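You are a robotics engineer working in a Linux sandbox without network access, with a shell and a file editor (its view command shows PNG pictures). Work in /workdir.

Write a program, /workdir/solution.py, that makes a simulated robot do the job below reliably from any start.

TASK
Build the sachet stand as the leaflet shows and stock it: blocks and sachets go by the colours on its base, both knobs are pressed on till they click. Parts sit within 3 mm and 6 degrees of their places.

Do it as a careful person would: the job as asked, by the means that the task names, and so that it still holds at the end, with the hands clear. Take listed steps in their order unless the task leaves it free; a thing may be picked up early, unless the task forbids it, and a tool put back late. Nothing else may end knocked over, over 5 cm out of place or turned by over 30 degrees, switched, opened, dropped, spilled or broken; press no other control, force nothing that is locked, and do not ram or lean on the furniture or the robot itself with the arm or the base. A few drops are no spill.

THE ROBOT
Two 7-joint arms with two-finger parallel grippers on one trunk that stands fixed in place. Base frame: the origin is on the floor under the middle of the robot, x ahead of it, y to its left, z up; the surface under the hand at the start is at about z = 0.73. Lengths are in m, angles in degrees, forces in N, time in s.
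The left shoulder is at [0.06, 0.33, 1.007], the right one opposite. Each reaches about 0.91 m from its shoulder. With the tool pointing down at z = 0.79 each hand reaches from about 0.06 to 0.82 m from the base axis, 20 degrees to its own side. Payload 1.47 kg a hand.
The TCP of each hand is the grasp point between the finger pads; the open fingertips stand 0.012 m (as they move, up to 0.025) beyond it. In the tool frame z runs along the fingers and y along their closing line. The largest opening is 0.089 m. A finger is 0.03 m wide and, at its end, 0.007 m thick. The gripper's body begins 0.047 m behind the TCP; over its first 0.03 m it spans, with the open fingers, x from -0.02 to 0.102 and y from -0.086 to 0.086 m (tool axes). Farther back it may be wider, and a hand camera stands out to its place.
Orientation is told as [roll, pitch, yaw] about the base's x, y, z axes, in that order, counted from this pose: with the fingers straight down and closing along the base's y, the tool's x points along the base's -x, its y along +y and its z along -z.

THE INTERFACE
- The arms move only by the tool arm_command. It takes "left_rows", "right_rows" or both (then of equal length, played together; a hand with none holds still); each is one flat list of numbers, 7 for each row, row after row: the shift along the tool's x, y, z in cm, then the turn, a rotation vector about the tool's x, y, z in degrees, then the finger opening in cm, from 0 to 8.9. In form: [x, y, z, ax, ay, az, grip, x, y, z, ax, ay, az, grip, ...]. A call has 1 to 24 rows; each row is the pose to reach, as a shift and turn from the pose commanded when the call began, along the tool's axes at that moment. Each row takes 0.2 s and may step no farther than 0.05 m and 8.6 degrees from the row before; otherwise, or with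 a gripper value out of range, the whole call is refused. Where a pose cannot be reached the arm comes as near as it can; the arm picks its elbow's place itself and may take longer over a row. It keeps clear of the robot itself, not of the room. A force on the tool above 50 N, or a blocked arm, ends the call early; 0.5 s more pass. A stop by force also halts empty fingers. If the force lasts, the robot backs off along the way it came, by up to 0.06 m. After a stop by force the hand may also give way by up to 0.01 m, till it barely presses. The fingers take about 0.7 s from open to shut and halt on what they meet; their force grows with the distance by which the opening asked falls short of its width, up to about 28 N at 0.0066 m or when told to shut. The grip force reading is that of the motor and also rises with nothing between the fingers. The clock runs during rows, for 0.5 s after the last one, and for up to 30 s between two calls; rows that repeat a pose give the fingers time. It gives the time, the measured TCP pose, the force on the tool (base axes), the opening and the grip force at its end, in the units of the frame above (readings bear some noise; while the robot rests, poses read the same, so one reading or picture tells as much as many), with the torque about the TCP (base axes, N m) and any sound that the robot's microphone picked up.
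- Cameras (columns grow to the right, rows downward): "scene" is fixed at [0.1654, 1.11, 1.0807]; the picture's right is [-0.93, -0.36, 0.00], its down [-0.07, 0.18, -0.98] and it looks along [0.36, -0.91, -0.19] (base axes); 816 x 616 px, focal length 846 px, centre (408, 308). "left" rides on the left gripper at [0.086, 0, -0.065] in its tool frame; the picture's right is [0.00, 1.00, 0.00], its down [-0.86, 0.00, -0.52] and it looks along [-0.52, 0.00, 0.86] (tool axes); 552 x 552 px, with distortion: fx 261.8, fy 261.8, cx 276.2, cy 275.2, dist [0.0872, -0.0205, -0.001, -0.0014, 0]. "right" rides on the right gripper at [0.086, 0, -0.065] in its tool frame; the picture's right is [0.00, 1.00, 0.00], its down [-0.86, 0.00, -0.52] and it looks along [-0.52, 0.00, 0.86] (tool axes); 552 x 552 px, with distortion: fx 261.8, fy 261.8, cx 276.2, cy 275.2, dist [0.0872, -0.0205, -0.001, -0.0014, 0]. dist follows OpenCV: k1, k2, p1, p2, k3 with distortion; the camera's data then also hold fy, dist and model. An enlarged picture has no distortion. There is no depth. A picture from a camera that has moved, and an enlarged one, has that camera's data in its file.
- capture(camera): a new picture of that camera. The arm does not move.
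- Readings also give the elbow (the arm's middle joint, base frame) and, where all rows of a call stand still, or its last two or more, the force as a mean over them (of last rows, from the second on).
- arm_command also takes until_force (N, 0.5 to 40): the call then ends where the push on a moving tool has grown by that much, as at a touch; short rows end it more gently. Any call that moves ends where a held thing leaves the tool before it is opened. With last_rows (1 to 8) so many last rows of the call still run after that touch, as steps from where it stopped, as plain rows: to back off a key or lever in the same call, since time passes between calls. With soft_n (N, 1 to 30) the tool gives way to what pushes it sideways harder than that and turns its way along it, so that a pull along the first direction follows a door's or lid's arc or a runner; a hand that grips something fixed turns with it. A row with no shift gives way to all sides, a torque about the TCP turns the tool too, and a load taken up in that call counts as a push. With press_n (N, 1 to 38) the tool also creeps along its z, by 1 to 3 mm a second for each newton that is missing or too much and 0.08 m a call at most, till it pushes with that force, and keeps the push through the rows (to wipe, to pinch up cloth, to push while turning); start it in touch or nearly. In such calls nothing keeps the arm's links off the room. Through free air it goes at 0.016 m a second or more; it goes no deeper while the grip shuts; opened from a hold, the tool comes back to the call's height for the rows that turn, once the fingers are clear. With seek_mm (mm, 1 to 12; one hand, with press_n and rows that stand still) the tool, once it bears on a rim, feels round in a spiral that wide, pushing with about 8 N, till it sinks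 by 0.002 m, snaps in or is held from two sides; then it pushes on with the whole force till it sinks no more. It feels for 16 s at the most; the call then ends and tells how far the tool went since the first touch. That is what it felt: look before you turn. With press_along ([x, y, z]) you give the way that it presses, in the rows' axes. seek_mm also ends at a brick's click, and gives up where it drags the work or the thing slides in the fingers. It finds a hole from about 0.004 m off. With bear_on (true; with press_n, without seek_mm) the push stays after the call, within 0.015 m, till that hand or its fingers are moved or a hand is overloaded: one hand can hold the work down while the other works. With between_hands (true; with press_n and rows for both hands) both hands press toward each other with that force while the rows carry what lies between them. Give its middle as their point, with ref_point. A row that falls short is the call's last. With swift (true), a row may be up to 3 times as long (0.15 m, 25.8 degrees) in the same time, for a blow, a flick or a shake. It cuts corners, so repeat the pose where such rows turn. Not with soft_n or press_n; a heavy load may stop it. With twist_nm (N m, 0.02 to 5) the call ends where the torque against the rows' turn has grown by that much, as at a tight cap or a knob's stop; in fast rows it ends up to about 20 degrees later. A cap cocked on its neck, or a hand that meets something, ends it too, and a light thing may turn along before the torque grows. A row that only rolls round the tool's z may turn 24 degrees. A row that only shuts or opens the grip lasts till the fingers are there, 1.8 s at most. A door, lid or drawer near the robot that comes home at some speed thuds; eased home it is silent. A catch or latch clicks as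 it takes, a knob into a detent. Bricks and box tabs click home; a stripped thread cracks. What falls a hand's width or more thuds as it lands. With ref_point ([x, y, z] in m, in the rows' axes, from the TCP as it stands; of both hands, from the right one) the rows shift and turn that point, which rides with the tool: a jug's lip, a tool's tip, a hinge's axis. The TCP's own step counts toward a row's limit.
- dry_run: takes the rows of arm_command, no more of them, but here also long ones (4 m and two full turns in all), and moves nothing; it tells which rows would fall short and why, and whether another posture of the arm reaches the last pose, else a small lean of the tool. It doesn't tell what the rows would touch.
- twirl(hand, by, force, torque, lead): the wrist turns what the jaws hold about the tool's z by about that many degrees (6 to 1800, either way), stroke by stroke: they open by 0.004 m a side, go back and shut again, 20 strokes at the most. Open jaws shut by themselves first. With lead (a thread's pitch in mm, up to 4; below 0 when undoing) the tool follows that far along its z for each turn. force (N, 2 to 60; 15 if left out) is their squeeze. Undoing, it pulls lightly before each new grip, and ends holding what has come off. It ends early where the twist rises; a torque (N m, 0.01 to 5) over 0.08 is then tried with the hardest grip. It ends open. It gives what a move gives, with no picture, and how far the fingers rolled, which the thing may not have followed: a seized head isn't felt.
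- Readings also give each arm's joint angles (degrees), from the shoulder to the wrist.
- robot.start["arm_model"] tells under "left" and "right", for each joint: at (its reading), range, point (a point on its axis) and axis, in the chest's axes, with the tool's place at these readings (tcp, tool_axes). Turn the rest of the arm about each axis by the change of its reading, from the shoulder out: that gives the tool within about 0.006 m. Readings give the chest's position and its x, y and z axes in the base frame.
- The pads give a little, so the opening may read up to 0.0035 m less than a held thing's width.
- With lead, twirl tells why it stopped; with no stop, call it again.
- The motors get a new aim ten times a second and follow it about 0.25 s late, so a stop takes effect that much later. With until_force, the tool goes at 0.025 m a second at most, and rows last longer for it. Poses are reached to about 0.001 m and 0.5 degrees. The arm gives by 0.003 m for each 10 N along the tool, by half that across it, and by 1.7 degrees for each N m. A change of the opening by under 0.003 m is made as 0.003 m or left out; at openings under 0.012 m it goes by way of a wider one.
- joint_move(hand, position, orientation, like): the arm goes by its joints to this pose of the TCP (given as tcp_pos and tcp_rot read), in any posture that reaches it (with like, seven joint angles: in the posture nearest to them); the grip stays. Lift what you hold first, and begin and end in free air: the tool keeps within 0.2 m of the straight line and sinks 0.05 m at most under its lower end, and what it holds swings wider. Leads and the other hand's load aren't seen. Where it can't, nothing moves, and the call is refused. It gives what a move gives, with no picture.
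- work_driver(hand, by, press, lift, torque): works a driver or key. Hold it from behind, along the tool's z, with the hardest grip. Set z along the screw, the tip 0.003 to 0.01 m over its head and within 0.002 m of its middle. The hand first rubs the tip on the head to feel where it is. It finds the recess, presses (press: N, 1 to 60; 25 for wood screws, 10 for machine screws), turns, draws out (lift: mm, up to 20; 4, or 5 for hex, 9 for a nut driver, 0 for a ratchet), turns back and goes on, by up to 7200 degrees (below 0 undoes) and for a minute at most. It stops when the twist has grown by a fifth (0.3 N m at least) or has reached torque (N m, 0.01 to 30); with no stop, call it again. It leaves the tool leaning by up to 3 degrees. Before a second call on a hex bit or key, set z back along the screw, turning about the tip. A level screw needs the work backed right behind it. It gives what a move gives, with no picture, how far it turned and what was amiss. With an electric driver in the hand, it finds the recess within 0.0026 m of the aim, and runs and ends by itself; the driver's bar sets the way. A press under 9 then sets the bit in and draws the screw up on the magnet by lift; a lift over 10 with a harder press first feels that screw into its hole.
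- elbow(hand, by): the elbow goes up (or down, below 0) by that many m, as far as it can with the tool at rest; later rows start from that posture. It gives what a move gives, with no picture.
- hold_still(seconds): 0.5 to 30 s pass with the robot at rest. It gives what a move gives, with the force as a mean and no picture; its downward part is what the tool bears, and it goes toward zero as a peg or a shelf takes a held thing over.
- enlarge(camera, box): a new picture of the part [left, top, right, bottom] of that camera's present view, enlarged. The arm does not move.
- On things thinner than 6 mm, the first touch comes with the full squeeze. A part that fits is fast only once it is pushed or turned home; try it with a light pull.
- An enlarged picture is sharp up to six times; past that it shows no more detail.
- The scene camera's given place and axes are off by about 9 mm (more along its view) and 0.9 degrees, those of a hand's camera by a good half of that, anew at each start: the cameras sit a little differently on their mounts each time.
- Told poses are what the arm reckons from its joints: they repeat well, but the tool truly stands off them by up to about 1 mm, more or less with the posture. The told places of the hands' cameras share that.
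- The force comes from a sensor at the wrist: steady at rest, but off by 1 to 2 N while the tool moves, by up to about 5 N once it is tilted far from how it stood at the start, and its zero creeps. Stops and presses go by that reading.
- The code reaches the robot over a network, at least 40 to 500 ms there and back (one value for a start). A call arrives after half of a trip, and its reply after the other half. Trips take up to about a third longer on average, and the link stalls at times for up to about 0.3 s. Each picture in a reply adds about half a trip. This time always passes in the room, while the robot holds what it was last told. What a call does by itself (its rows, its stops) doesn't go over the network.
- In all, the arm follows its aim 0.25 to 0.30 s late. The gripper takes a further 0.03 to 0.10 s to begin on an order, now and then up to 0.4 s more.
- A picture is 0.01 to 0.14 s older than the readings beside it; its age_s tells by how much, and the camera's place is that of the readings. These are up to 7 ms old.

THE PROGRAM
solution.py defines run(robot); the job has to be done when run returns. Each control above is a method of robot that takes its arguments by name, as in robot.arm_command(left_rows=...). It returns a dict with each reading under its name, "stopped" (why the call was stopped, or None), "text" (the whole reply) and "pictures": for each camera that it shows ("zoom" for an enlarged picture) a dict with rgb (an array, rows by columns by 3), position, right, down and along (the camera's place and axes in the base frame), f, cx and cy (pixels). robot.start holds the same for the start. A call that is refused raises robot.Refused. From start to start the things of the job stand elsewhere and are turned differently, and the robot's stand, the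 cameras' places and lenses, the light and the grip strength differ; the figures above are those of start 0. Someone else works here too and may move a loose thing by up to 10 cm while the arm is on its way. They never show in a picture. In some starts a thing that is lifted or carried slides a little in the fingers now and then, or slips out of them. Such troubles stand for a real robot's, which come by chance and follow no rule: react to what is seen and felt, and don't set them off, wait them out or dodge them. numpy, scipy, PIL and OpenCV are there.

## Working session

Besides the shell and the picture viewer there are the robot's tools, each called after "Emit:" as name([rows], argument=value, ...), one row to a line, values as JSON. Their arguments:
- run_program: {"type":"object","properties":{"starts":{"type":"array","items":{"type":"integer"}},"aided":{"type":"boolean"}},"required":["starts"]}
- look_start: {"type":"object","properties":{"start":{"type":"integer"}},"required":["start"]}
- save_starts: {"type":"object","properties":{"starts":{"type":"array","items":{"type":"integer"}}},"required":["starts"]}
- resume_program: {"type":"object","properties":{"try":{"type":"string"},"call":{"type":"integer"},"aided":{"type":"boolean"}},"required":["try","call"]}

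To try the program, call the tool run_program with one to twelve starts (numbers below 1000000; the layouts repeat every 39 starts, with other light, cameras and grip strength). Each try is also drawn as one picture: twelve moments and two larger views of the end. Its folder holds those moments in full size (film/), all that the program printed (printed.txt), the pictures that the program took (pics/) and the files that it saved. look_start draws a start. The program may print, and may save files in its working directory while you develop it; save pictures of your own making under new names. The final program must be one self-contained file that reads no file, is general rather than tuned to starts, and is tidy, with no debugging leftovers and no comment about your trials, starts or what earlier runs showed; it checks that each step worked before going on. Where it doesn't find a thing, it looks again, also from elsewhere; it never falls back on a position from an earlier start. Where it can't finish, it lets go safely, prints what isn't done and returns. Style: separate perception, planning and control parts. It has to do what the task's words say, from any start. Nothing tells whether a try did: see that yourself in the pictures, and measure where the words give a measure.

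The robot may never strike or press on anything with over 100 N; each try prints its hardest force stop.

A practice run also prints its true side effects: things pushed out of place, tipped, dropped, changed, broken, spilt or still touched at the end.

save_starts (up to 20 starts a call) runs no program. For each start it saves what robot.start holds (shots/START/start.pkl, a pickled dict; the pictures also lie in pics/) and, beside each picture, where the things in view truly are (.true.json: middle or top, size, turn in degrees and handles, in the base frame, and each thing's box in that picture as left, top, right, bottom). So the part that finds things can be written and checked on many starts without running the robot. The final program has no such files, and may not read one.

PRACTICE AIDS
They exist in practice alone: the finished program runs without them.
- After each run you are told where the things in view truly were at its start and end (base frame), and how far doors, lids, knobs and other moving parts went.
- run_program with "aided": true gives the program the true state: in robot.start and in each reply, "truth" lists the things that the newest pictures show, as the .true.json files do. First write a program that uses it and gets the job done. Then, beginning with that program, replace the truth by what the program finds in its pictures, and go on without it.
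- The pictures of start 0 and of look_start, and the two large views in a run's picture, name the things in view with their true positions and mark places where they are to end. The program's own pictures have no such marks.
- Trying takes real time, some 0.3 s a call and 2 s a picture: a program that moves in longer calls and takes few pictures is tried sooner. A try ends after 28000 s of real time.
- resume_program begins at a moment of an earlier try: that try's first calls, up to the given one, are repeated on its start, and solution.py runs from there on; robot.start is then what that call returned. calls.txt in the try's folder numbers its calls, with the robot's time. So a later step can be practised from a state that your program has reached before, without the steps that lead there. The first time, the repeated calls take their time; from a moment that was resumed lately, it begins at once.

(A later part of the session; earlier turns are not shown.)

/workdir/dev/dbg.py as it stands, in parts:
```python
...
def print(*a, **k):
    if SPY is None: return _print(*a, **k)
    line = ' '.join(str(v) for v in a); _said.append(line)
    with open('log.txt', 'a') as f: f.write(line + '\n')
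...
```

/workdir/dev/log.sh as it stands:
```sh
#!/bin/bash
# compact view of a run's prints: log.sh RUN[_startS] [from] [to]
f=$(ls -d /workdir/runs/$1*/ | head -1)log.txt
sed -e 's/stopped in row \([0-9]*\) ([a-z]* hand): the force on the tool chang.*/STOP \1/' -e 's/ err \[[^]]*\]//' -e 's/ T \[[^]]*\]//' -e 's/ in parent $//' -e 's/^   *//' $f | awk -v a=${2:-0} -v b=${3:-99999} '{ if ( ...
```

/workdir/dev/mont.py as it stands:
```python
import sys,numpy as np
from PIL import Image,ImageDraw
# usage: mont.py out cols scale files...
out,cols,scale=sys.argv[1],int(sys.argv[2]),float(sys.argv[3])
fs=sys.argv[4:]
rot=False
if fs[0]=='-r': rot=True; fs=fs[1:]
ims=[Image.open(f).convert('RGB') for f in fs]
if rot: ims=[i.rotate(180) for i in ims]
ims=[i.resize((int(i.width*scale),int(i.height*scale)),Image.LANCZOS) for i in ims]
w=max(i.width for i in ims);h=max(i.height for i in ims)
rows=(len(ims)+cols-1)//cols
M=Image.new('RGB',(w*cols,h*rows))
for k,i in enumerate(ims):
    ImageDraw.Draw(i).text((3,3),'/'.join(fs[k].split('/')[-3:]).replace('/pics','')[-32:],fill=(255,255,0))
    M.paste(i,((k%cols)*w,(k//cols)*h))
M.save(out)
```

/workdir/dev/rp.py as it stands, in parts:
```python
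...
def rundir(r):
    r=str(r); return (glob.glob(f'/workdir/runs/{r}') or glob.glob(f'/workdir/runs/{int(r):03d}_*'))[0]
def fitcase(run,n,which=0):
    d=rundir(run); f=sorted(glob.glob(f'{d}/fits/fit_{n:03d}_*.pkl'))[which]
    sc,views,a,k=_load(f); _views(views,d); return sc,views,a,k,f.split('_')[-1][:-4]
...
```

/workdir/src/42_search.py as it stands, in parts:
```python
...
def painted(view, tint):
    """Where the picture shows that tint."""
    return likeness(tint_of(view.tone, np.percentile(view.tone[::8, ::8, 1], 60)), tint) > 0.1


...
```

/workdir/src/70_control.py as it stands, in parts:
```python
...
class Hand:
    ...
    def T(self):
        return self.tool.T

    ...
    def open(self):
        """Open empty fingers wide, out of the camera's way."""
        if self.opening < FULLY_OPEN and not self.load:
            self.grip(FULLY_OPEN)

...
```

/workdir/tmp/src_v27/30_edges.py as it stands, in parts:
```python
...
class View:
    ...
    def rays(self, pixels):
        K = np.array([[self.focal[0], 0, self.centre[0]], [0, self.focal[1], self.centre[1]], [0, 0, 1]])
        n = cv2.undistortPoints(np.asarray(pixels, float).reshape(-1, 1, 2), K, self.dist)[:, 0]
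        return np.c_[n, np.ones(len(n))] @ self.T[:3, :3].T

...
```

```bash
cd /workdir; cat src/42_search*; cat dev/rp.py; cat dev/cl.py
```

```text
# ----------------------------------------------------------------------------
# Perception, part 3: finding a part that has fallen, however it lies.
# ----------------------------------------------------------------------------

DEPTHS = TABLE + np.r_[-2:70:0.8, 70:210:1.2]
SLANTS = np.radians(np.arange(-72, 73, 9))


def painted(view, tint):
    """Where the picture shows that tint."""
    return likeness(tint_of(view.tone, np.percentile(view.tone[::8, ::8, 1], 60)), tint) > 0.1


def resemblance(views, thing, others):
    """The share of the thing's visible surface that has its tint."""
    corners = apply(thing.world, thing.shape.wire)
    inner = (corners + np.random.default_rng(0).permutation(corners)) / 2
    hits = [painted(view, thing.tint)[tuple(view.project(inner[view.shows(inner, others)]).astype(int).T[::-1])] for view in views]
    return np.concatenate([*hits, np.zeros(20)]).mean()


def right_way_up(views, thing, bodies):
    """From -1 to 1: whether the part's marks are lighter than the places where they would be if it were upside down."""
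    marks = thing.kind.marks
    pair = apply(thing.world, marks), apply(thing.world, marks * (1, 1, -1) + thing.shape.high[2] * UP)
    lighter = [np.zeros(5)]
    for view in views if len(marks) else ():
        here, there = (lookup(view.tone, view.project(points)[None])[0].mean(1) for points in pair)
        lighter.append((here - there)[view.shows(pair[0], bodies) & view.shows(pair[1], bodies)])
    return np.tanh(np.concatenate(lighter).mean() / 0.15)


class Crests:
    """The thin edges of a view.  Each spans a plane with the eye."""

    def __init__(self, view):
        slope = np.gradient(view.tone, axis=1) + 1j * np.gradient(view.tone, axis=0)
        doubled = ndimage.gaussian_filter((slope ** 2).mean(2), 0.7)
        size, across = np.sqrt(np.abs(doubled)).astype(np.float32), np.exp(0.5j * np.angle(doubled))
        across, pixels = np.dstack([across.real, across.imag]), np.dstack(np.meshgrid(*map(np.arange, view.size)))
        ahead, behind = (lookup(size, pixels + side * across) for side in (1, -1))
        crest = (size > ahead) & (size >= behind) & (size > 1.2 * view.grain + 0.006)
        crest &= size > 0.3 * ndimage.maximum_filter(size, 7)
        crest[0, 0] = True
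        centred = pixels + across * ((ahead - behind) / np.maximum(4 * size - 2 * ahead - 2 * behind, 1e-9))[..., None]
        self.view, self.eye, self.pixels = view, view.T[:3, 3], centred[crest]
        self.rays = unit(view.rays(self.pixels))
        self.planes = unit(np.cross(self.rays, view.rays(self.pixels + across[crest][:, ::-1] * (1, -1))))
        self.away, nearest = ndimage.distance_transform_edt(~crest, return_indices=True)
        self.nearest = (np.cumsum(crest) - 1).reshape(crest.shape)[tuple(nearest)]

    def vouch(self, points):
        """How well each point lies on an edge of this view, and that edge's plane."""
        column, row = np.rint(self.view.project(points)).clip(0, self.view.size - 1).astype(int).T
        planes = self.planes[self.nearest[row, column]]
        miss = ((points - self.eye) * planes).sum(1)
        return (self.away[row, column] < 3) * np.exp(-0.5 * (miss / 0.8) ** 2), planes


def edge_cloud(views, tint, bodies):
    """Points on edges by that tint that the views agree on, off the table and the bodies, and the edges' directions."""
    crests, found = [Crests(view) for view in views], []
    for own in crests:
        beside = ndimage.maximum_filter(ndimage.minimum_filter(painted(own.view, tint), 3), 23)
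        chosen = np.flatnonzero(beside[tuple(own.pixels.astype(int).clip(0, own.view.size - 1).T[::-1])])
        chosen = chosen[::len(chosen) // 3000 + 1]
        rays, planes = own.rays[chosen], own.planes[chosen]
        points = own.eye + (rays[:, None] * ((DEPTHS - own.eye[2]) / rays[:, 2:])[..., None]).reshape(-1, 3)
        votes = [other.vouch(points) for other in crests if other is not own]
        likely = np.flatnonzero(sum(weight for weight, _ in votes) > 1.7)
        ray = likely // len(DEPTHS)
        ways = np.stack([np.cross(rays, planes), rays], axis=1)[ray].transpose(0, 2, 1) @ [np.cos(SLANTS), np.sin(SLANTS)]
        agreed = sum(weight[likely, None] * np.exp(-0.5 * ((plane[likely, None] @ ways)[:, 0] / 0.09) ** 2)
                     for weight, plane in votes)
        points, ways = points[likely], np.take_along_axis(ways, agreed.argmax(1)[:, None, None], 2)[..., 0]
        height = points[:, 2] - TABLE
        for body in bodies:
            height = np.minimum(height, body.shape.distances(apply(inv(body.world), points), 2.0))
        score = agreed.max(1) * np.where(height < -3, 0, np.where(height < 1.5, 1.25, 1))
        order = np.lexsort((-score, ray))
        best = order[np.unique(ray[order], return_index=True)[1]]
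        best = best[(score[best] > 0.9 + 0.33 * len(votes)) & (height[best] >= 1.5)]
        found.append(np.c_[points[best], ways[best]])
    return np.hsplit(np.vstack(found), 2)


def straight_runs(points, ways, count):
    """Frames on the longest straight edges of the cloud, with z along them."""
    def members(point, way):
        offsets = points - point
        return ((np.linalg.norm(np.cross(offsets, way), axis=1) < 1.5 + 0.05 * np.abs(offsets @ way))
                & (np.abs(offsets @ way) < 35) & (np.abs(ways @ way) > 0.94))

    runs = [members(point, way) for point, way in zip(points[::3], ways[::3])]
    unused, frames = np.ones(len(points), bool), []
    while runs and len(frames) < count:
        run = max(runs, key=lambda r: (r & unused).sum())
        if (run & unused).sum() < 6:
            break
        unused &= ~run
        middle = points[run].mean(0)
        frames.append(along(middle, np.linalg.svd(points[run] - middle, full_matrices=False)[2][0]))
    return frames


def along(point, way):
    T, x = shift(*point), unit(np.cross(way, np.eye(3)[np.abs(way).argmin()]))
    T[:3, :3] = np.c_[x, np.cross(way, x), way]
    return T


@functools.lru_cache(maxsize=None)
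def edge_distances(shape):
    """The distance from the shape's edges for each millimetre cube in and around it."""
    clear, (points, tangents) = np.ones((shape.high - shape.low).astype(int) + 25, bool), shape.drawn
    for step in (-1, 0, 1):
        clear[tuple(np.rint(points + step * tangents - shape.low + 12).astype(int).T)] = False
    return ndimage.distance_transform_edt(clear).astype(np.float32)


def explained(shape, backs, points, width):
    """How many of the points lie on the shape's edges, for each of the inverse poses."""
    field = edge_distances(shape)
    local = (backs[:, :3].astype(np.float32) @ np.c_[points, np.ones(len(points))].T.astype(np.float32))
    cells = (local + (12.5 - shape.low)[:, None].astype(np.float32)).astype(np.int32)
    nearness = np.exp(-0.5 * (field / width) ** 2).ravel()
    return nearness[np.ravel_multi_index(tuple(cells.transpose(1, 0, 2)), field.shape, mode="clip")].sum(1)


def fallen_poses(thing, views, bodies, count=8):
    """The poses in which the thing best explains the edges that the bodies do not."""
    shape, (points, ways) = thing.shape, edge_cloud(views, thing.tint, bodies)
    random = np.random.default_rng(0)
    anchors = np.array([along(point, side * way) for point, way in zip(*shape.drawn) for side in (1, -1)
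                        if point[0] + 1e-3 * point[1] >= 0])
    spins = np.array([pose(yaw=angle) for angle in np.arange(0, 360, np.clip(400 / shape.radius, 5, 12))])
    found = []
    for frame in straight_runs(points, ways, 10):
        near = random.permutation(points[np.linalg.norm(points - frame[:3, 3], axis=1) < 2 * shape.radius])
        backs = (anchors[:, None] @ (spins @ inv(frame))).reshape(-1, 4, 4)
        backs = backs[np.argsort(-explained(shape, backs, near[:120], 3.5))[:12]]
        for scale in (1.0, 0.6, 0.3, 0.15):
            nudges = scale * random.normal(size=(150, 6)) * np.repeat([2.5, 150 / shape.radius], 3)
            tries = shift(*shape.middle) @ np.array([np.eye(4), *map(twist, nudges)]) @ shift(*-shape.middle) @ backs[:, None]
            scores = explained(shape, tries.reshape(-1, 4, 4), near[:250], 1 + 2 * scale).reshape(len(backs), -1)
            backs = tries[np.arange(len(backs)), scores.argmax(1)]
        found += zip(explained(shape, backs, points, 1.2), map(inv, backs))
    return distinct([T for _, T in sorted(found, key=lambda f: -f[0])], shape)[:count]


def distinct(poses, shape):
    """The poses without those in which the shape stands as in an earlier one."""
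    kept = []
    for T in poses:
        if all(np.linalg.norm(apply(T, shape.middle) - apply(other, shape.middle)) > 4 or T[:3, 2] @ other[:3, 2] < 0.99
               or abs(T[:3, 0] @ other[:3, 0]) < 0.99 and not isinstance(shape, Turned) for other in kept):
            kept.append(T)
    return kept


def upside_down(shape):
    return shift(*shape.middle) @ pose(roll=180) @ shift(*-shape.middle)


def settled(shape, T, room):
    """The pose made exactly level, if the shape all but lies flat on the table or on one of the room's bodies."""
    if isinstance(shape, Turned) and 10 < lean(T) < 170:
        T = T @ pose(yaw=np.degrees(np.arctan2(T[2, 1], T[2, 0])))
    axis = T[:3, np.abs(T[2, :3]).argmax()]
    tilt = np.degrees(np.cross(axis, UP * np.sign(axis[2])))
    middle = apply(T, shape.middle)
    flat = shift(*middle) @ twist(np.r_[0, 0, 0, tilt]) @ shift(*-middle) @ T
    floors = [TABLE] + [high[2] for low, high in room.bounds if ((low < middle) & (middle < high))[:2].all()]
    flat = raised(flat, min(np.array(floors) - apply(flat, shape.corners)[:, 2].min(), key=abs))
    return flat if np.abs(apply(flat, shape.corners) - apply(T, shape.corners)).max() < 2.0 else T
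"""replay tools: from rp import *; sc,views,a,k=fitcase('011_start0',84)"""
from tools import *
exec(compile(open('/workdir/dev/dbg.py').read(),'dbg','exec'),globals())
P=_p; G_=_g; load_=_load; Thing.lost=False
def rundir(r):
    r=str(r); return (glob.glob(f'/workdir/runs/{r}') or glob.glob(f'/workdir/runs/{int(r):03d}_*'))[0]
def fitcase(run,n,which=0):
    d=rundir(run); f=sorted(glob.glob(f'{d}/fits/fit_{n:03d}_*.pkl'))[which]
    sc,views,a,k=_load(f); _views(views,d); return sc,views,a,k,f.split('_')[-1][:-4]
def report(sc): return ' '.join('%s:%d/%.2f' % (str(b).replace(' ', '_'), b.seen, b.support) for b in sc.things if b.sought and b.seen)
if __name__=='__main__':
    ims=[]
    for n in sys.argv[2:]:
        sc,views,a,k,name=fitcase(sys.argv[1],int(n)); r=getattr(sc,name)(views,*a,**k); print(name,r,report(sc))
        ims+=[overlay(v,sc.bodies,gain=1.3) for v in views]
    sheet(ims,min(3,len(ims)) if len(ims)!=4 else 2)
"""cl.py RUN CALL : show the edge cloud and the result of recover"""
from rp import *
def show(run,n,out='tmp/m.png',go=True,top=5):
    sc,views,a,k,name=fitcase(run,n); th=a[0]; close=[v for v in views if v.focal[0]>300]
    others=sc.without(th); t=time.time(); pts,ways=edge_cloud(close,th.tint,others); print(len(close),'views; cloud',len(pts),'%.1fs'%(time.time()-t))
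    tr=pickle.load(open(f'{rundir(run)}/fits/truth_{n:03d}.pkl','rb'))
    cand=[]; pl=Scene.plausible
    def spy(s,v,t,o):
        r=pl(s,v,t,o); cand.append((2*t.matched-t.seen,'%s %s sup %.2f seen %d res %.2f up %.2f %s'%(t.middle.round(),P(t.world).split('|')[1],t.support,t.seen,resemblance(v,t,o),right_way_up(v,t,o+[t]),r))); return r
    Scene.plausible=spy
    r=sc.recover(views,th) if go else None; print(r,P(th.world),th.middle,report(sc))
    Scene.plausible=pl
    for e,l in sorted(cand,key=lambda c:-c[0])[:top]: print('    ',e,l)
    ims=[]
    for v in close[:5]:
        im=np.clip(v.rgb*1.3,0,255).astype(np.uint8)
        if r:
            for p in v.project(apply(th.world,th.shape.points)): cv2.circle(im,(int(p[0]*8),int(p[1]*8)),6,(0,255,255),-1,cv2.LINE_AA,3)
        ims.append(im)
    im=(close[0].rgb*0.6).astype(np.uint8)
    for p,z in zip(close[0].project(pts),pts[:,2]):
        c=cv2.applyColorMap(np.uint8([[np.clip((z-730)*2.5,0,255)]]),cv2.COLORMAP_JET)[0,0][::-1]
        cv2.circle(im,(int(p[0]*8),int(p[1]*8)),7,[int(x) for x in c],-1,cv2.LINE_AA,3)
    sheet(ims+[im],3,out); return sc,close,th,pts,ways
if __name__=='__main__':
    for n in sys.argv[2:]: show(sys.argv[1],int(n))
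```

```bash
cd /workdir; d=runs/032_start41/pics; ./py dev/mont.py tmp/m.png 3 0.8 $d/473_zoom.png $d/476_zoom.png $d/481_zoom.png $d/486_zoom.png $d/489_zoom.png $d/472_right.png
```

```text
(no output)
```

View /workdir/tmp/m.png

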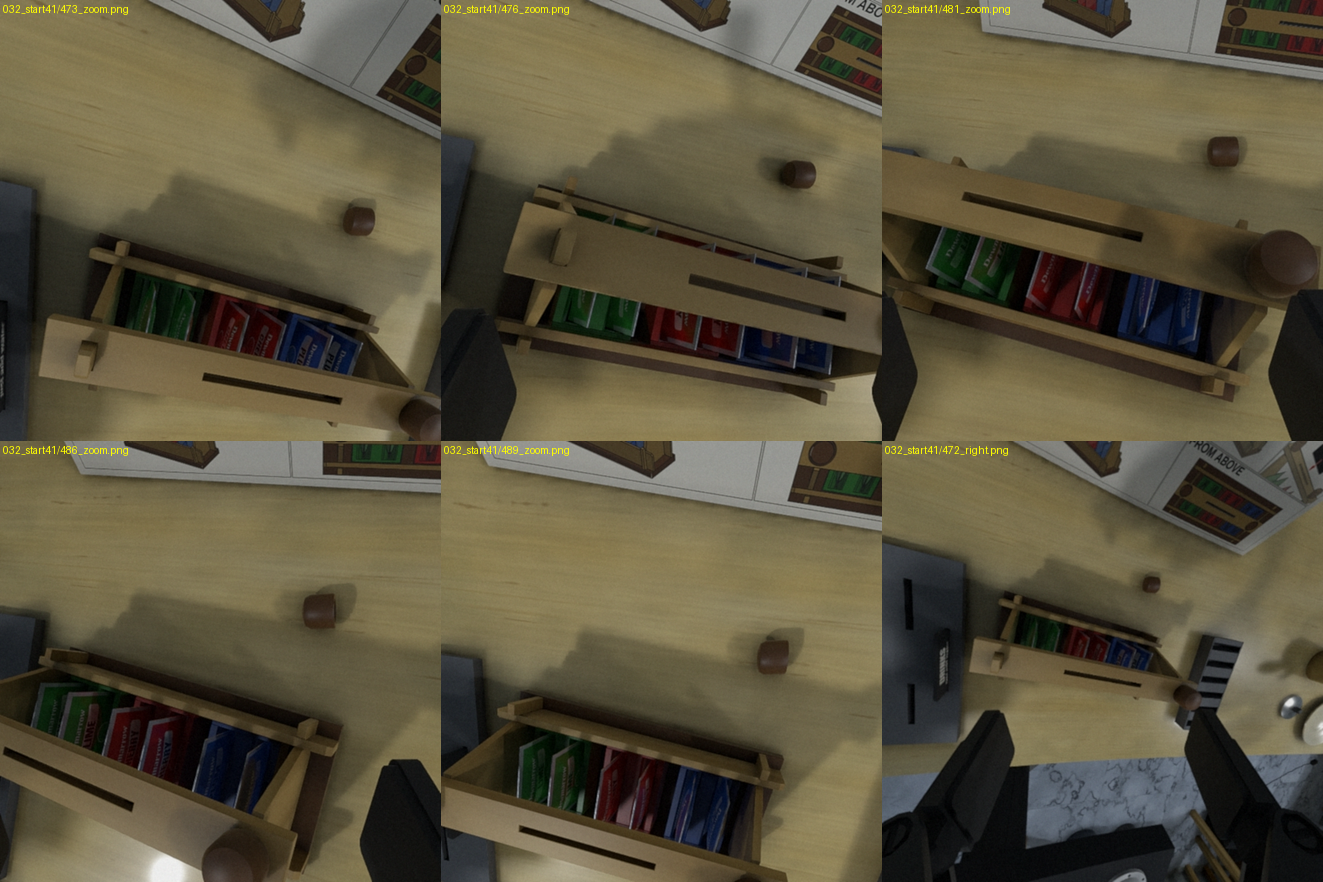

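```bash
cd /workdir; cat > dev/t16.py <<'E'
from rp import *
for n in (447,465,487,508,528,548,565):
    sc,views,a,k,name=fitcase('032_start41',n); th=a[0]
    calls={int(l.split()[0]):float(l.split()[1]) for l in open(rundir('032_start41')+'/calls.txt') if l[0].isdigit()}
    for v in views:
        m=ndimage.minimum_filter(painted(v,'walnut'),3)
        lab,c=ndimage.label(m); out=[]
        for i in range(1,c+1):
            ys,xs=np.nonzero(lab==i)
            if len(xs)<15: continue
            r=v.rays(np.array([[xs.mean(),ys.mean()]]))[0]; e=v.T[:3,3]; p=e+r*(743-e[2])/r[2]
            d=np.linalg.norm(p-e); size=np.sqrt(len(xs))*d/v.focal[0]
            if 770<p[0]<1000 and -260<p[1]<-100 and 12<size<35: out.append((p[:2].round().tolist(),round(size)))
        if v.focal[0]<300: print(n,v.file,calls.get(int(v.file[:3])),out)
E
./py dev/t16.py
```

```text
447 430_right 764.1 []
447 433_right 766.5 []
447 438_right 771.5 [([848.0, -102.0], 14)]
447 443_right 777.2 []
447 446_right 779.5 []
465 450_left 797.3 []
465 453_left 799.4 []
465 458_left 804.9 []
465 461_left 807.4 []
465 464_left 810.0 []
487 470_right 830.0 []
487 473_right 832.3 []
487 478_right 837.2 []
487 483_right 842.3 []
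487 486_right 844.5 [([849.0, -165.0], 13)]
508 491_left 862.7 []
508 494_left 865.0 []
508 499_left 870.3 [([777.0, -236.0], 13)]
508 504_left 875.1 []
508 507_left 877.4 []
528 513_right 896.8 []
528 516_right 899.0 []
528 519_right 903.0 []
528 524_right 909.5 []
528 527_right 912.0 []
548 531_left 928.4 [([810.0, -159.0], 13)]
548 534_left 930.7 []
548 539_left 935.9 []
548 544_left 940.6 []
548 547_left 943.0 []
565 550_left 950.0 []
565 553_left 952.4 []
565 556_left 956.3 []
565 561_left 962.9 []
565 564_left 965.1 []
```

```bash
cd /workdir; cat > dev/t16.py <<'E'
from rp import *
for n in (447,465,487,508,528,548,565):
    sc,views,a,k,name=fitcase('032_start41',n); th=a[0]
    calls={int(l.split()[0]):float(l.split()[1]) for l in open(rundir('032_start41')+'/calls.txt') if l[0].isdigit()}
    for v in views:
        g=v.tone; m=ndimage.binary_opening((g[...,0]-g[...,1]>0.15)&(g[...,1]<np.percentile(g[...,1],60)-0.45),iterations=2)
        lab,c=ndimage.label(m); out=[]
        for i in range(1,c+1):
            ys,xs=np.nonzero(lab==i)
            if len(xs)<15: continue
            r=v.rays(np.array([[xs.mean(),ys.mean()]]))[0]; e=v.T[:3,3]; p=e+r*(743-e[2])/r[2]
            d=np.linalg.norm(p-e); size=np.sqrt(len(xs))*d/v.focal[0]
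            if 770<p[0]<1000 and -300<p[1]<-100 and 12<size<35: out.append((p[:2].round().tolist(),round(size)))
        if v.focal[0]>300: print(n,v.file,calls.get(int(v.file[:3])),out)
E
./py dev/t16.py; cat src/30_edges* | sed -n 1,150p
```

```text
447 431_zoom 764.3 [([972.0, -223.0], 24), ([928.0, -200.0], 19), ([812.0, -199.0], 28)]
447 434_zoom 766.8 [([999.0, -269.0], 21), ([980.0, -227.0], 15), ([957.0, -222.0], 17), ([975.0, -288.0], 16), ([936.0, -204.0], 13), ([931.0, -274.0], 27), ([917.0, -248.0], 24), ([812.0, -199.0], 25)]
447 439_zoom 771.7 [([982.0, -270.0], 25), ([963.0, -205.0], 18), ([939.0, -198.0], 18), ([935.0, -264.0], 30), ([918.0, -242.0], 26), ([812.0, -200.0], 25)]
447 444_zoom 777.4 [([931.0, -188.0], 14), ([927.0, -250.0], 24), ([916.0, -233.0], 24), ([812.0, -199.0], 25)]
447 447_zoom 779.7 [([938.0, -237.0], 16), ([925.0, -192.0], 21), ([812.0, -199.0], 27)]
465 451_zoom 797.5 [([810.0, -184.0], 16)]
465 454_zoom 799.6 [([812.0, -196.0], 27)]
465 459_zoom 805.2 [([811.0, -198.0], 28)]
465 462_zoom 807.6 [([811.0, -198.0], 30)]
465 465_zoom 810.1 []
487 471_zoom 830.2 [([812.0, -199.0], 26)]
487 474_zoom 832.5 [([812.0, -199.0], 24)]
487 479_zoom 837.5 [([811.0, -199.0], 23)]
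487 484_zoom 842.5 [([915.0, -254.0], 34), ([811.0, -199.0], 25)]
487 487_zoom 844.8 [([812.0, -199.0], 27)]
508 492_zoom 862.9 []
508 495_zoom 865.2 []
508 500_zoom 870.5 []
508 505_zoom 875.3 []
508 508_zoom 877.6 []
528 514_zoom 896.9 []
528 517_zoom 899.2 []
528 520_zoom 903.2 []
528 525_zoom 909.8 []
528 528_zoom 912.2 []
548 532_zoom 928.6 []
548 535_zoom 930.9 []
548 540_zoom 936.1 []
548 545_zoom 940.8 []
548 548_zoom 943.2 []
565 551_zoom 950.2 []
565 554_zoom 952.6 []
565 557_zoom 956.5 []
565 562_zoom 963.0 []
565 565_zoom 965.5 []
# ----------------------------------------------------------------------------
# Perception, part 1: cameras, and fitting the parts' edges to pictures.
# ----------------------------------------------------------------------------

FIXED = (0,) * 6


class Frame:
    """A pose within its parent.  A fit may move it from its prior by about its spread."""

    def __init__(self, T=None, parent=None, spread=FIXED):
        self.T, self.parent = np.eye(4) if T is None else T.copy(), parent
        self.loosen(spread)

    def loosen(self, spread):
        self.prior, self.spread = self.T.copy(), np.array(spread, float)

    @property
    def world(self):
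        return self.T if self.parent is None else self.parent.world @ self.T

    @property
    def chain(self):
        return [self] + ([] if self.parent is None else self.parent.chain)

    def attach(self, parent, world=None):
        world = self.world if world is None else world
        self.T, self.parent = world.copy() if parent is None else inv(parent.world) @ world, parent


class Body(Frame):
    """A shape at a pose.  A fit seeks its edges, unless it only stands in the way."""

    def __init__(self, shape, T, parent=None):
        super().__init__(T, parent)
        self.shape, self.sought = shape, False
        self.seen = self.matched = 0

    @property
    def support(self):
        return self.matched / max(self.seen, 1)

    @property
    def corners(self):
        return apply(self.world, self.shape.corners)

    @property
    def middle(self):
        return apply(self.world, self.shape.middle)


class View:
    """A picture and its camera: the told place, corrected for the mount and for the drift of the arm."""

    def __init__(self, picture, mount, drift=None):
        self.rgb = np.ascontiguousarray(picture["rgb"])
        self.size = np.array(self.rgb.shape[1::-1])
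        self.focal = np.array([picture["f"], picture.get("fy", picture["f"])], float)
        self.centre = np.array([picture["cx"], picture["cy"]]) - 0.5
        self.dist = np.asarray(picture.get("dist", np.zeros(5)), float)
        camera = shift(*(1000 * np.asarray(picture["position"])))
        axes = np.array([picture["right"], picture["down"], picture["along"]]).T
        camera[:3, :3] = Rotation.from_matrix(axes).as_matrix()
        self.told, self.mount, self.drift, self.screens = camera @ inv(CAMERA), mount, drift or Frame(), []
        self.tone = cv2.GaussianBlur(np.log(self.rgb.astype(np.float32) + 14), (0, 0), 0.8)
        self.grain = 1.5 * float(np.median(np.abs(np.diff(self.tone, axis=1)).mean(2))) + 0.001

    @property
    def tool(self):
        return self.told @ self.drift.T

    @property
    def T(self):
        return self.tool @ CAMERA @ self.mount.T

    def pixels(self, local):
        """Pixels of points given in the camera's frame; far outside the picture where they are out of sight."""
        n = local[..., :2] / np.maximum(local[..., 2:], 1.0)
        r2 = (n ** 2).sum(-1, keepdims=True)
        k1, k2, p1, p2, k3 = self.dist
        skew = 2 * n * (n @ [p2, p1])[..., None] + r2 * [p2, p1]
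        bent = n * (1 + r2 * (k1 + r2 * (k2 + r2 * k3))) + skew
        return np.where(r2 < 3.5, bent, n * 10) * self.focal + self.centre

    def project(self, points):
        return self.pixels(apply(inv(self.T), points))

    def rays(self, pixels):
        K = np.array([[self.focal[0], 0, self.centre[0]], [0, self.focal[1], self.centre[1]], [0, 0, 1]])
        n = cv2.undistortPoints(np.asarray(pixels, float).reshape(-1, 1, 2), K, self.dist)[:, 0]
        return np.c_[n, np.ones(len(n))] @ self.T[:3, :3].T

    def on_level(self, pixels, z):
        rays, eye = self.rays(pixels), self.T[:3, 3]
        return eye + rays * ((z - eye[2]) / rays[:, 2:])

    def inside(self, pixels, border=2):
        return ((pixels > border) & (pixels < self.size - 1 - border)).all(-1)

    def shows(self, points, bodies=()):
        """Which points are in the picture, hidden neither by the grippers nor by the bodies."""
        shown = self.inside(self.project(points))
        eye = self.T[:3, 3]
        for other in [*bodies, *self.screens]:
            back = inv(other.world)
            margin = -0.25 if other.sought else 1.0
            shown[shown] = ~other.shape.hides(apply(back, points[shown]), apply(back, eye), margin)
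        return shown


def lookup(image, pixels):
    """Interpolated values of the image at an (a, b, 2) array of pixels."""
    return cv2.remap(image, pixels.astype(np.float32), None, cv2.INTER_LINEAR, borderMode=cv2.BORDER_REPLICATE)


class Trace:
    """The edge points of one body in one view, and the steps of tone found across them."""

    def __init__(self, view, body, points, tangents, reach):
        self.view, self.body = view, body
        relative = inv(view.T) @ body.world
        local = apply(relative, points)
        pixels = view.pixels(local)
        along = view.pixels(apply(relative, points + 0.5 * tangents)) - pixels
        zoom = view.focal[0] / np.maximum(local[:, 2], 1.0)
        keep = np.linalg.norm(along, axis=1) > 0.12 * zoom
        self.points, self.origin, self.zoom = points[keep], pixels[keep], zoom[keep]
        self.count = len(self.points)
        if not self.count:
            return
        along = unit(along[keep])
        self.normals = np.c_[-along[:, 1], along[:, 0]]
        self.half = int(np.clip(reach * np.median(self.zoom), 3, 80)) + 3
        across = np.arange(-self.half - 1, self.half + 2)
        lines = self.origin[:, None] + across[:, None] * self.normals[:, None]
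        tone = np.mean([lookup(view.tone, lines + s * along[:, None]) for s in (-3, -1.5, 0, 1.5, 3)], axis=0)
        slope = np.sqrt((((tone[:, 2:] - tone[:, :-2]) / 2) ** 2).mean(2)) * view.inside(lines[:, 1:-1], 1)
        left, middle, right = slope[:, :-2], slope[:, 1:-1], slope[:, 2:]
        peak = np.where((middle > left) & (middle >= right), middle, 0)
        best = np.argsort(-peak, axis=1)[:, :8]
        left, middle, right, peak = (np.take_along_axis(a, best, 1) for a in (left, middle, right, peak))
        self.steps = best + 1 - self.half + (right - left) / np.maximum(4 * middle - 2 * left - 2 * right, 1e-9)
        near = ndimage.maximum_filter1d(slope, 9, axis=1)[:, 1:-1]
        contrast = (peak / np.maximum(np.take_along_axis(near, best, 1), 1e-9)) ** 0.7
        excess = np.clip(peak - 1.2 * view.grain, 0, None)
        self.strength = contrast * excess / (excess + 2.0 * view.grain + 0.004)

    def offsets(self):
        """Where the edge points now fall along their search lines, and how that changes with each frame."""
        view, camera = self.view, self.view.T
```

```bash
cd /workdir; ./py dev/cl.py 032_start41 487 447; sed -n 150,275p src/30_edges*
```

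```text
5 views; cloud 2048 2.8s
False (762.4 -99.7 915.8 | -0.1 0.2 -2.7) [762.46 -99.67 926.34] knob:333/0.29
     36 [ 811. -199.  743.]  6.2 -2.0 -2.4) sup 0.54 seen 484 res 0.97 up 0.00 False
     13 [ 811. -198.  743.]  -4.6 27.0 -34.8) sup 0.51 seen 491 res 0.97 up 0.00 False
     4 [ 810. -200.  741.]  160.2 -48.5 -18.1) sup 0.50 seen 420 res 0.98 up 0.00 False
     0 [ 952. -204.  740.]  0.0 0.0 0.0) sup 0.00 seen 0 res 0.00 up 0.00 False
     0 [ 948. -332.  740.]  0.0 0.0 0.0) sup 0.00 seen 0 res 0.00 up 0.00 False
5 views; cloud 2273 3.0s
False (762.4 -99.7 915.8 | -0.1 0.2 -2.7) [762.46 -99.67 926.34] knob:270/0.42
     43 [ 811. -198.  748.]  -9.3 -9.9 36.4) sup 0.55 seen 463 res 0.98 up 0.00 False
     27 [ 812. -198.  749.]  -1.8 -10.7 -51.8) sup 0.53 seen 461 res 0.98 up 0.00 False
     0 [ 944. -212.  740.]  0.0 0.0 0.0) sup 0.00 seen 0 res 0.00 up 0.00 False
     0 [ 954. -216.  740.]  0.0 0.0 0.0) sup 0.00 seen 0 res 0.00 up 0.00 False
     0 [ 954. -202.  740.]  0.0 0.0 0.0) sup 0.00 seen 0 res 0.00 up 0.00 False
        view, camera = self.view, self.view.T
        local = apply(inv(camera) @ self.body.world, self.points)
        pixels = view.pixels(local)
        g = np.stack([((view.pixels(local + 0.01 * e) - pixels) * self.normals).sum(1) / 0.01
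                      for e in np.eye(3)], axis=1)
        slopes = {}
        for frame, T, sign in [(view.mount, camera, -1), (view.drift, view.tool, -1),
                               *((frame, frame.world, 1) for frame in self.body.chain)]:
            back = inv(T) @ camera
            own = sign * g @ back[:3, :3].T
            slopes[frame] = slopes.get(frame, 0) + np.c_[own, np.radians(np.cross(apply(back, local), own))]
        return ((pixels - self.origin) * self.normals).sum(1), slopes

    def match(self, offsets, width):
        """The way from each point to its most likely step of tone, in pixels, and the trust in that."""
        ways = self.steps - offsets[:, None]
        trust = self.strength * np.exp(-0.5 * (ways / self.width(width)[:, None]) ** 2)
        best = trust.argmax(1)[:, None]
        return np.take_along_axis(ways, best, 1)[:, 0], np.take_along_axis(trust, best, 1)[:, 0]

    def width(self, millimetres):
        return np.hypot(millimetres * self.zoom, 0.6)

    def scores(self, moves, width):
        """How well the edges would fit if the points were moved by each row of moves (pixels)."""
        line = np.arange(-2 * self.half, 2 * self.half + 1) / 2
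        table = (self.strength[:, :, None] * np.exp(
            -0.5 * ((self.steps[:, :, None] - line) / self.width(width)[:, None, None]) ** 2)).max(1)
        table[:, [0, -1]] = 0
        index = np.clip(np.rint(2 * moves + 2 * self.half).astype(np.int32), 0, len(line) - 1)
        return table[np.arange(self.count), index].sum(1)


def trace_all(views, bodies, reach, carrier=None):
    """The traces of the sought bodies, or only those that move with the frame carrier."""
    traces = []
    for view in views:
        sought = [b for b in bodies if b.sought and carrier in (None, view.drift, *b.chain)]
        if not sought:
            continue
        outlines = [b.shape.outline(apply(inv(b.world), view.T[:3, 3])) for b in sought]
        shown = view.shows(np.vstack([apply(b.world, o[0]) for b, o in zip(sought, outlines)]), bodies)
        parts = np.split(shown, np.cumsum([len(o[0]) for o in outlines])[:-1])
        traces += [Trace(view, b, o[0][keep], o[1][keep], reach)
                   for b, o, keep in zip(sought, outlines, parts) if keep.any()]
    return [t for t in traces if t.count]


def hunt(views, bodies, frame, spans, rounds=3, pull=0.01, draws=2500):
    """Search widely for the frame's pose, within spans (shifts and turns about its own axes)."""
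    spans, back = np.array(spans, float), inv(frame.world)
    radius = max((np.linalg.norm(apply(back, b.corners), axis=1).mean() for b in bodies if frame in b.chain), default=0)
    size = max(spans[:3].max(), np.radians(spans[3:].max()) * radius)
    traces = trace_all(views, bodies, 1.6 * size, frame)
    if not traces:
        return
    slopes = [t.offsets()[1][frame] for t in traces]
    random = np.random.default_rng(0)
    leaders, scale = np.zeros((1, 6)), 1.0
    for _ in range(rounds):
        tries = leaders[random.integers(len(leaders), size=draws)] + scale * spans * random.uniform(-1, 1, (draws, 6))
        tries = np.vstack([leaders, tries.clip(-spans, spans)])
        width = max(0.12 * scale * size, 0.25)
        score = sum(t.scores(tries @ s.T, width) for t, s in zip(traces, slopes))
        score = score * (1 - pull * ((tries / np.maximum(spans, 1e-9)) ** 2).sum(1))
        leaders = tries[np.argsort(-score)[:draws // 150]]
        scale *= 0.35
    frame.T = frame.T @ twist(leaders[0])


def hunt_from(views, bodies, frame, starts, spans):
    """Search from each of the starts and keep the best pose: the present one, unless another is clearly better."""
    results = []
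    for k, T in enumerate([frame.T, *starts]):
        frame.T = T.copy()
        if k:
            hunt(views, bodies, frame, spans, 2)
        if not any(max(gap(frame.T, other)) < 0.7 for _, other in results):
            frame.prior = frame.T.copy()
            results.append((refine(views, bodies, (0.6, 0.3), frame) * (1.0 if k else 1.04), frame.T))
    frame.T = max(results, key=lambda r: r[0])[1]
    frame.prior = frame.T.copy()


def refine(views, bodies, widths=(0.8, 0.4, 0.2), only=None):
    """Adjust the loose frames together, or only one, till the edges lie on the steps of tone.  Returns how well."""
    frames = [*(f for b in bodies if b.sought for f in b.chain), *(v.mount for v in views), *(v.drift for v in views)]
    frames = [f for f in dict.fromkeys(frames) if f.spread.any() and only in (None, f)]
    columns = {f: 6 * k + np.arange(6) for k, f in enumerate(frames)}
    stiffness = np.concatenate([1 / np.maximum(f.spread, 1e-4) ** 2 for f in frames] + [np.zeros(0)])
    for width in widths:
        traces = trace_all(views, bodies, 3 * width, only)
        for _ in range(3 if frames else 0):
            H = np.diag(stiffness)
            g = -stiffness * np.concatenate([untwist(inv(f.prior) @ f.T) for f in frames])
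            for trace in traces:
                offsets, slopes = trace.offsets()
                ways, trust = trace.match(offsets, width)
                loose = [f for f in slopes if f in columns]
                if loose:
                    J, index = np.hstack([slopes[f] for f in loose]), np.concatenate([columns[f] for f in loose])
                    weighted = J.T * (trust / (2 * trace.width(width)) ** 2)
                    H[np.ix_(index, index)] += weighted @ J
                    g[index] += weighted @ ways
            step = np.linalg.solve(H, g)
            for frame in frames:
                frame.T = frame.T @ twist(step[columns[frame]])
    for body in bodies:
        body.seen = body.matched = 0
    total = 0.0
    for trace in traces:
        trust = trace.match(trace.offsets()[0], 0.3)[1]
        trace.body.seen += trace.count
        trace.body.matched += int((trust > 0.2).sum())
        total += trust.sum()
    return total / (sum(t.count for t in traces) + 30)


def prepare(bodies, spreads):
    """Set up a fit: the frames in spreads are loose, and what rides on them shows its edges."""
    for frame in dict.fromkeys([*spreads, *(f for b in bodies for f in b.chain)]):
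        frame.loosen(spreads.get(frame, FIXED))
    for body in bodies:
        body.sought = any(f in spreads for f in body.chain)
```

```bash
cd /workdir; cat src/40_finding*
```

```text
# ----------------------------------------------------------------------------
# Perception, part 2: finding parts on the table, and telling their colours.
# ----------------------------------------------------------------------------

CELL = 2.0
GRID = np.stack(np.meshgrid(np.arange(260, 1020, CELL), np.arange(-560, 560, CELL), indexing="ij"), axis=-1)


class Thing(Body):
    """A part of the kit, where it is believed to be."""

    def __init__(self, kind, T, parent=None, colour=None):
        super().__init__(kind.shape, T, parent)
        self.kind, self.colour, self.home, self.lost = kind, colour, None, False

    def __str__(self):
        return f"{self.colour} {self.kind.name}" if self.colour else self.kind.name

    @property
    def tint(self):
        return self.colour or self.kind.tint


def tint_of(tone, table=0.0):
    return np.stack([tone[..., 0] - tone[..., 1], tone[..., 2] - tone[..., 1], tone[..., 1] - table], axis=-1)


def likeness(tint, name):
    """How much the tints look like the named one, from 0 to 1."""
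    leeway = (0.35, 0.3, 1.5) if name in COLOURS else (0.14, 0.14, 0.5)
    return np.exp(-0.5 * (((tint - TINTS[name]) / leeway) ** 2).sum(-1))


def colour_at(views, points, bodies):
    """The kit colour that most of the visible points show, or None."""
    votes = np.zeros(len(COLOURS))
    for view in views:
        shown = points[view.shows(points, bodies)]
        if len(shown):
            tint = tint_of(lookup(view.tone, view.project(shown)[None])[0])[:, :2]
            keys = np.array([TINTS[c][:2] for c in COLOURS])
            votes += ((unit(tint) @ unit(keys).T > 0.9) & (tint @ unit(keys).T > 0.35)).sum(0)
    return COLOURS[votes.argmax()] if votes.max() >= 5 and votes.max() > 0.7 * votes.sum() else None


def level(height):
    return np.dstack([GRID, np.full(GRID.shape[:2], TABLE + height)])


def cells_shown(view, height, bodies=()):
    coarse = level(height)[::4, ::4]
    shown = view.shows(coarse.reshape(-1, 3), bodies).reshape(coarse.shape[:2])
    return ndimage.binary_erosion(shown).repeat(4, 0).repeat(4, 1)


class Layer:
    """A picture laid flat on one level above the table, with the directions of its edges."""

    def __init__(self, view, height):
        self.shown = cells_shown(view, height)
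        tone = lookup(view.tone, view.project(level(height)))
        wood = self.shown & (tone[..., 1] - tone[..., 2] > 0.15) & (tone[..., 0] > tone[..., 1] - 0.05)
        self.tint = tint_of(tone, np.median(tone[wood, 1]) if wood.any() else 4.7)
        on_table = ndimage.uniform_filter(wood.astype(float), 90) > 0.15 * ndimage.uniform_filter(self.shown * 1.0, 90)
        self.wood = wood
        self.shown &= on_table | (height == 0)
        slope = np.gradient(tone, axis=0) + 1j * np.gradient(tone, axis=1)
        doubled = (slope ** 2).mean(2)
        size = np.abs(doubled) + 1e-9
        self.edges = (doubled / size * np.sqrt(size) / (np.sqrt(size) + 0.04) * self.shown).astype(np.complex64)

    def fit(self, points, tangents, yaws):
        """For each cell, how well the edges fit there at the best of the yaws, and that yaw."""
        size = [fft.next_fast_len(n + 70) for n in self.edges.shape]
        spectrum = fft.fft2(ndimage.gaussian_filter(self.edges, 0.7), size)
        lengthwise = np.abs(tangents[:, 0]) > np.abs(tangents[:, 1])
        weights = 1 / np.sqrt(np.where(lengthwise, lengthwise.sum(), (~lengthwise).sum()))
        weights /= weights.sum()
        best, which = np.full(self.edges.shape, -1.0), np.zeros(self.edges.shape)
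        for yaw in yaws:
            turn = np.exp(1j * np.radians(yaw))
            at, way = (points @ [1, 1j, 0]) * turn / CELL, (tangents @ [1, 1j, 0]) * turn
            template = np.zeros(size, np.complex64)
            np.add.at(template, (np.rint(at.real).astype(int), np.rint(at.imag).astype(int)), -weights * way ** 2)
            score = fft.ifft2(spectrum * fft.fft2(template).conj()).real[:best.shape[0], :best.shape[1]]
            which[score > best] = yaw
            best = np.maximum(best, score)
        return best, which


def sightings(view, kind, rest, tints, count=3):
    """The likeliest poses of a part that lies on the table like rest, as (score, pose, tint)."""
    top = apply(rest, kind.shape.corners)[:, 2].max()
    points, tangents = kind.shape.outline(apply(inv(rest), 1e4 * UP))
    points, tangents = apply(rest, points), tangents @ rest[:3, :3].T
    uppermost = (np.abs(tangents[:, 2]) < 0.2) & (points[:, 2] > top - 1)
    points, tangents = points[uppermost], tangents[uppermost]
    reach = np.linalg.norm(points[:, :2], axis=1).max()
    period = 180 if lean(rest) < 1 else 360
    yaws = [0] if kind is KNOB and lean(rest) < 1 else np.arange(0, period, np.degrees(5 / reach))
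    layer = Layer(view, top)
    fit, yaw = layer.fit(points, tangents, yaws)
    found = []
    for tint in tints:
        paint = ndimage.gaussian_filter(likeness(layer.tint, tint), np.ptp(points[:, :2], axis=0).min() / CELL / 4)
        score = fit * (0.15 + paint)
        for _ in range(count):
            cell = np.unravel_index(score.argmax(), score.shape)
            found.append((score[cell], pose((*GRID[cell], TABLE), yaw[cell]) @ rest, tint))
            score[np.linalg.norm(GRID - GRID[cell], axis=-1) < 15] = 0
    return found


def bare_table(views, things):
    """The cells of the table on which nothing stands but the known things."""
    shown = strange = 0
    for view in views:
        layer = Layer(view, 0)
        behind = ndimage.binary_dilation(layer.shown & ~cells_shown(view, 0, things), iterations=4)
        shown = shown + layer.shown
        strange = strange + (layer.shown & ~behind & ~(layer.wood & (likeness(layer.tint, "oak") > 0.2)))
    bare = ndimage.median_filter(strange < 0.4 * shown, 3)
    bare[:int(np.median(bare.argmax(0)[np.abs(GRID[0, :, 1]) < 300]))] = False
    return bare


def find_leaflet(views, base):
    """The room that the leaning leaflet behind the base takes up, or None if it does not show."""
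    paper = np.zeros(GRID.shape[:2], bool)
    for view in views:
        layer = Layer(view, 0)
        paper |= layer.shown & (likeness(layer.tint, "paper") > 0.45) & (layer.tint[..., 2] > -0.12 - layer.tint[..., 1])
    paper &= GRID[..., 0] > base.T[0, 3] + 60
    labels, count = ndimage.label(ndimage.binary_opening(paper, np.ones((3, 3))))
    sizes = ndimage.sum(paper, labels, range(1, count + 1))
    patch = np.isin(labels, 1 + np.flatnonzero(sizes > 600)) & (np.abs(GRID[..., 1] - base.T[1, 3]) < 380)
    columns = np.flatnonzero(patch.any(0))
    if len(columns) < 30:
        return None
    x, y = GRID[patch.argmax(0)[columns], columns].T
    slopes = np.radians(np.arange(-25, 25.1, 1))
    ahead = x * np.cos(slopes)[:, None] + y * np.sin(slopes)[:, None]
    foot = np.percentile(ahead, 8, axis=1)
    best = (np.abs(ahead - foot[:, None]) < 4).sum(1).argmax()
    T = pose((0, 0, TABLE), np.degrees(slopes[best])) @ shift(foot[best])
    side = apply(inv(T), np.c_[x, y, x])[:, 1]
    wedge = [(a, b, z) for a, z in ((0, 0), (0, 6), (165, 260), (260, 260), (260, 0)) for b in (side.min() - 15, side.max() + 15)]
    return Body(Shape([wedge]), T)
```

```bash
cd /workdir; dev/log.sh 032_start52 215 250 | cut -c1-250
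```

```text
#215 402s r [696.9  46.3 866.8] F [-0.3, 0.0, -0.1] w 0.0064  
fit_219_measure 10.8s base:814/0.78 red_sachet:597/0.84 red_block:566/0.98 green_block:998/0.95 blue_block:384/0.92 True
miss (1.7 -1.9 30.5 | -1.2 -0.5 0.2) hold (-3.6 -0.8 5.6 | -3.1 0.5 -1.3) drift (-0.4 -0.0 -0.1 | 0.2 -0.1 0.1) (-1.0 0.3 -0.9 | -0.2 -0.1 0.1) base (701.9 35.3 730.0 | -0.0 0.0 88.3)
#220 412s r [696.7  46.7 832.2] F [-0.4, 0.0, 0.0] w 0.0064  
low (0.4 -0.0 -4.1 | -0.3 0.2 0.3)
fit_225_inspect 2.4s base:612/0.77 red_sachet:418/0.93 red_block:553/0.97 green_block:773/0.99 blue_block:156/0.92 True
at (701.3 50.6 745.2 | 3.9 0.7 -1.4) in parent (15.4 1.1 15.2 | 3.7 -2.5 -89.7)
fitted: red sachet
== #225 415s green sachet right tilt 25 w6 bite 28 at (-31 0 79) z(0.42 -0.00 -0.91) open 24 cost 3.5 sites 2 (0.2s)
fit_228_locate 0.3s rack_of_sachets:335/0.92 green_sachet:131/0.97 True
at (626.7 -233.4 736.3 | 2.2 2.1 90.2) in parent (-17.8 0.8 4.0 | 2.2 2.2 90.1)
fit_230_locate 0.2s rack_of_sachets:351/0.85 green_sachet:103/0.95 True
at (626.3 -232.9 736.4 | 2.3 2.3 90.2) in parent (-18.2 1.2 4.0 | 2.4 2.4 90.0)
#231 427s r [ 629.5 -264.5  813.7] F [0.0, 0.0, -0.1] w 0.024  
#232 shut w 6.4 f 27.8 F [0. 0. 0.]
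#233 431s r [ 629.7 -264.4  850.4] F [-0.4, 0.0, -0.3] w 0.0064  
-- #233 431s insert right tilt 25 open/drop (18.4, 0) cost 1.2 (0.1s)
fit_238_measure 2.5s base:649/0.86 green_sachet:489/0.85 red_block:332/0.95 green_block:869/0.95 blue_block:100/0.80 True
miss (-1.7 2.2 55.3 | 2.0 0.2 -0.2) hold (-1.3 -0.2 0.6 | 1.5 -0.2 1.1) drift (-0.8 -0.2 -0.3 | 0.2 0.0 0.1) (-1.3 0.5 -0.5 | -0.2 -0.0 0.1) base (701.8 35.2 730.0 | -0.0 0.0 88.3)
#239 441s r [673.9  86.9 860.3] F [-0.2, -0.2, 0.1] w 0.0064  
fit_243_measure 4.4s base:879/0.86 green_sachet:502/0.90 red_block:412/0.99 green_block:1032/0.98 blue_block:103/0.84 True
miss (-2.3 2.1 26.7 | 2.1 2.2 -0.3) hold (-5.2 -0.9 8.0 | 3.5 -2.3 2.1) drift (-0.8 -0.2 -0.0 | 0.1 0.1 0.1) (-1.4 0.4 -0.6 | -0.2 -0.0 0.1) base (701.8 35.2 730.0 | -0.0 0.0 88.2)
#244 447s r [672.7  89.3 843.3] F [-0.1, 0.0, 0.0] w 0.0064 STOP 15  
low (0.2 1.0 10.8 | -0.2 -0.2 -0.2)
fit_249_measure 15.5s base:893/0.86 green_sachet:532/0.81 red_block:410/0.98 green_block:1076/0.98 blue_block:103/0.74 True
miss (19.4 -6.2 47.8 | -4.9 -17.8 -0.2) hold (-3.6 -0.2 9.8 | -1.6 15.4 0.4) drift (-0.9 -0.3 -0.1 | 0.1 0.1 0.1) (-1.4 0.5 -0.5 | -0.2 -0.0 0.1) base (701.9 35.1 730.0 | -0.0 0.0 88.2)
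#250 457s r [680.3  85.6 859. ] F [-0.1, -0.2, 0.1] w 0.0064 STOP 14  
low (0.3 -1.0 24.3 | -0.2 0.1 0.1)
```

```bash
cd /workdir; ./py dev/rp.py 032_start52 238 243 | cut -c1-200; grep -E "miss" runs/032_start52/log.txt | cut -c1-100 | sed -n 7,24p
```

```text
measure True base:649/0.86 green_sachet:489/0.85 red_block:332/0.95 green_block:869/0.95 blue_block:100/0.80
measure True base:879/0.86 green_sachet:502/0.90 red_block:412/0.99 green_block:1032/0.98 blue_block:103/0.84
      miss (0.7 -1.2 57.9 | -1.4 0.0 -0.8) hold (0.6 -1.0 -0.8 | -1.5 0.2 -0.3) drift (-0.3 -0.1 0.4
      miss (0.3 -0.1 36.3 | 0.4 0.1 -0.3) hold (0.2 -1.0 -0.6 | -1.4 0.3 -0.1) drift (-0.3 -0.0 0.4 
      miss (0.4 -3.6 55.1 | -2.6 -0.2 0.2) hold (-0.0 -0.2 1.2 | -2.6 0.0 -0.7) drift (-0.6 -0.1 0.2
      miss (-0.5 0.9 36.1 | 0.3 0.2 0.1) hold (-0.6 -1.2 0.6 | -2.1 -0.2 -0.9) drift (-0.5 0.1 0.3 |
      miss (-1.5 -3.1 55.0 | -3.8 -0.1 -0.9) hold (-1.1 -1.3 0.4 | -4.0 0.0 -0.6) drift (-0.7 -0.2 0
      miss (1.8 -1.4 31.4 | -0.6 -0.4 0.3) hold (-3.0 -0.8 5.7 | -4.5 0.7 -1.3) drift (-0.6 0.1 0.2 
      miss (-3.2 2.4 41.1 | 1.7 1.8 -0.9) hold (-1.8 -1.5 0.7 | -3.0 -0.9 0.0) drift (-0.6 0.0 0.2 |
      miss (-1.1 -2.3 55.6 | -2.2 0.1 -0.9) hold (-1.4 -1.1 0.6 | -2.5 -0.1 -0.4) drift (-0.7 -0.2 0
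      miss (1.7 -1.9 30.5 | -1.2 -0.5 0.2) hold (-3.6 -0.8 5.6 | -3.1 0.5 -1.3) drift (-0.4 -0.0 -0.
      miss (-1.7 2.2 55.3 | 2.0 0.2 -0.2) hold (-1.3 -0.2 0.6 | 1.5 -0.2 1.1) drift (-0.8 -0.2 -0.3 
      miss (-2.3 2.1 26.7 | 2.1 2.2 -0.3) hold (-5.2 -0.9 8.0 | 3.5 -2.3 2.1) drift (-0.8 -0.2 -0.0 
      miss (19.4 -6.2 47.8 | -4.9 -17.8 -0.2) hold (-3.6 -0.2 9.8 | -1.6 15.4 0.4) drift (-0.9 -0.3 
      miss (-3.4 1.7 43.0 | 1.9 3.8 0.0) hold (-2.7 -0.6 1.8 | 0.3 12.1 1.2) drift (-0.6 -0.2 0.1 | 
      miss (9.5 -0.4 41.5 | -1.3 -10.1 1.0) hold (-3.7 -0.9 2.8 | -0.7 22.1 -0.2) drift (-0.6 -0.1 0
```

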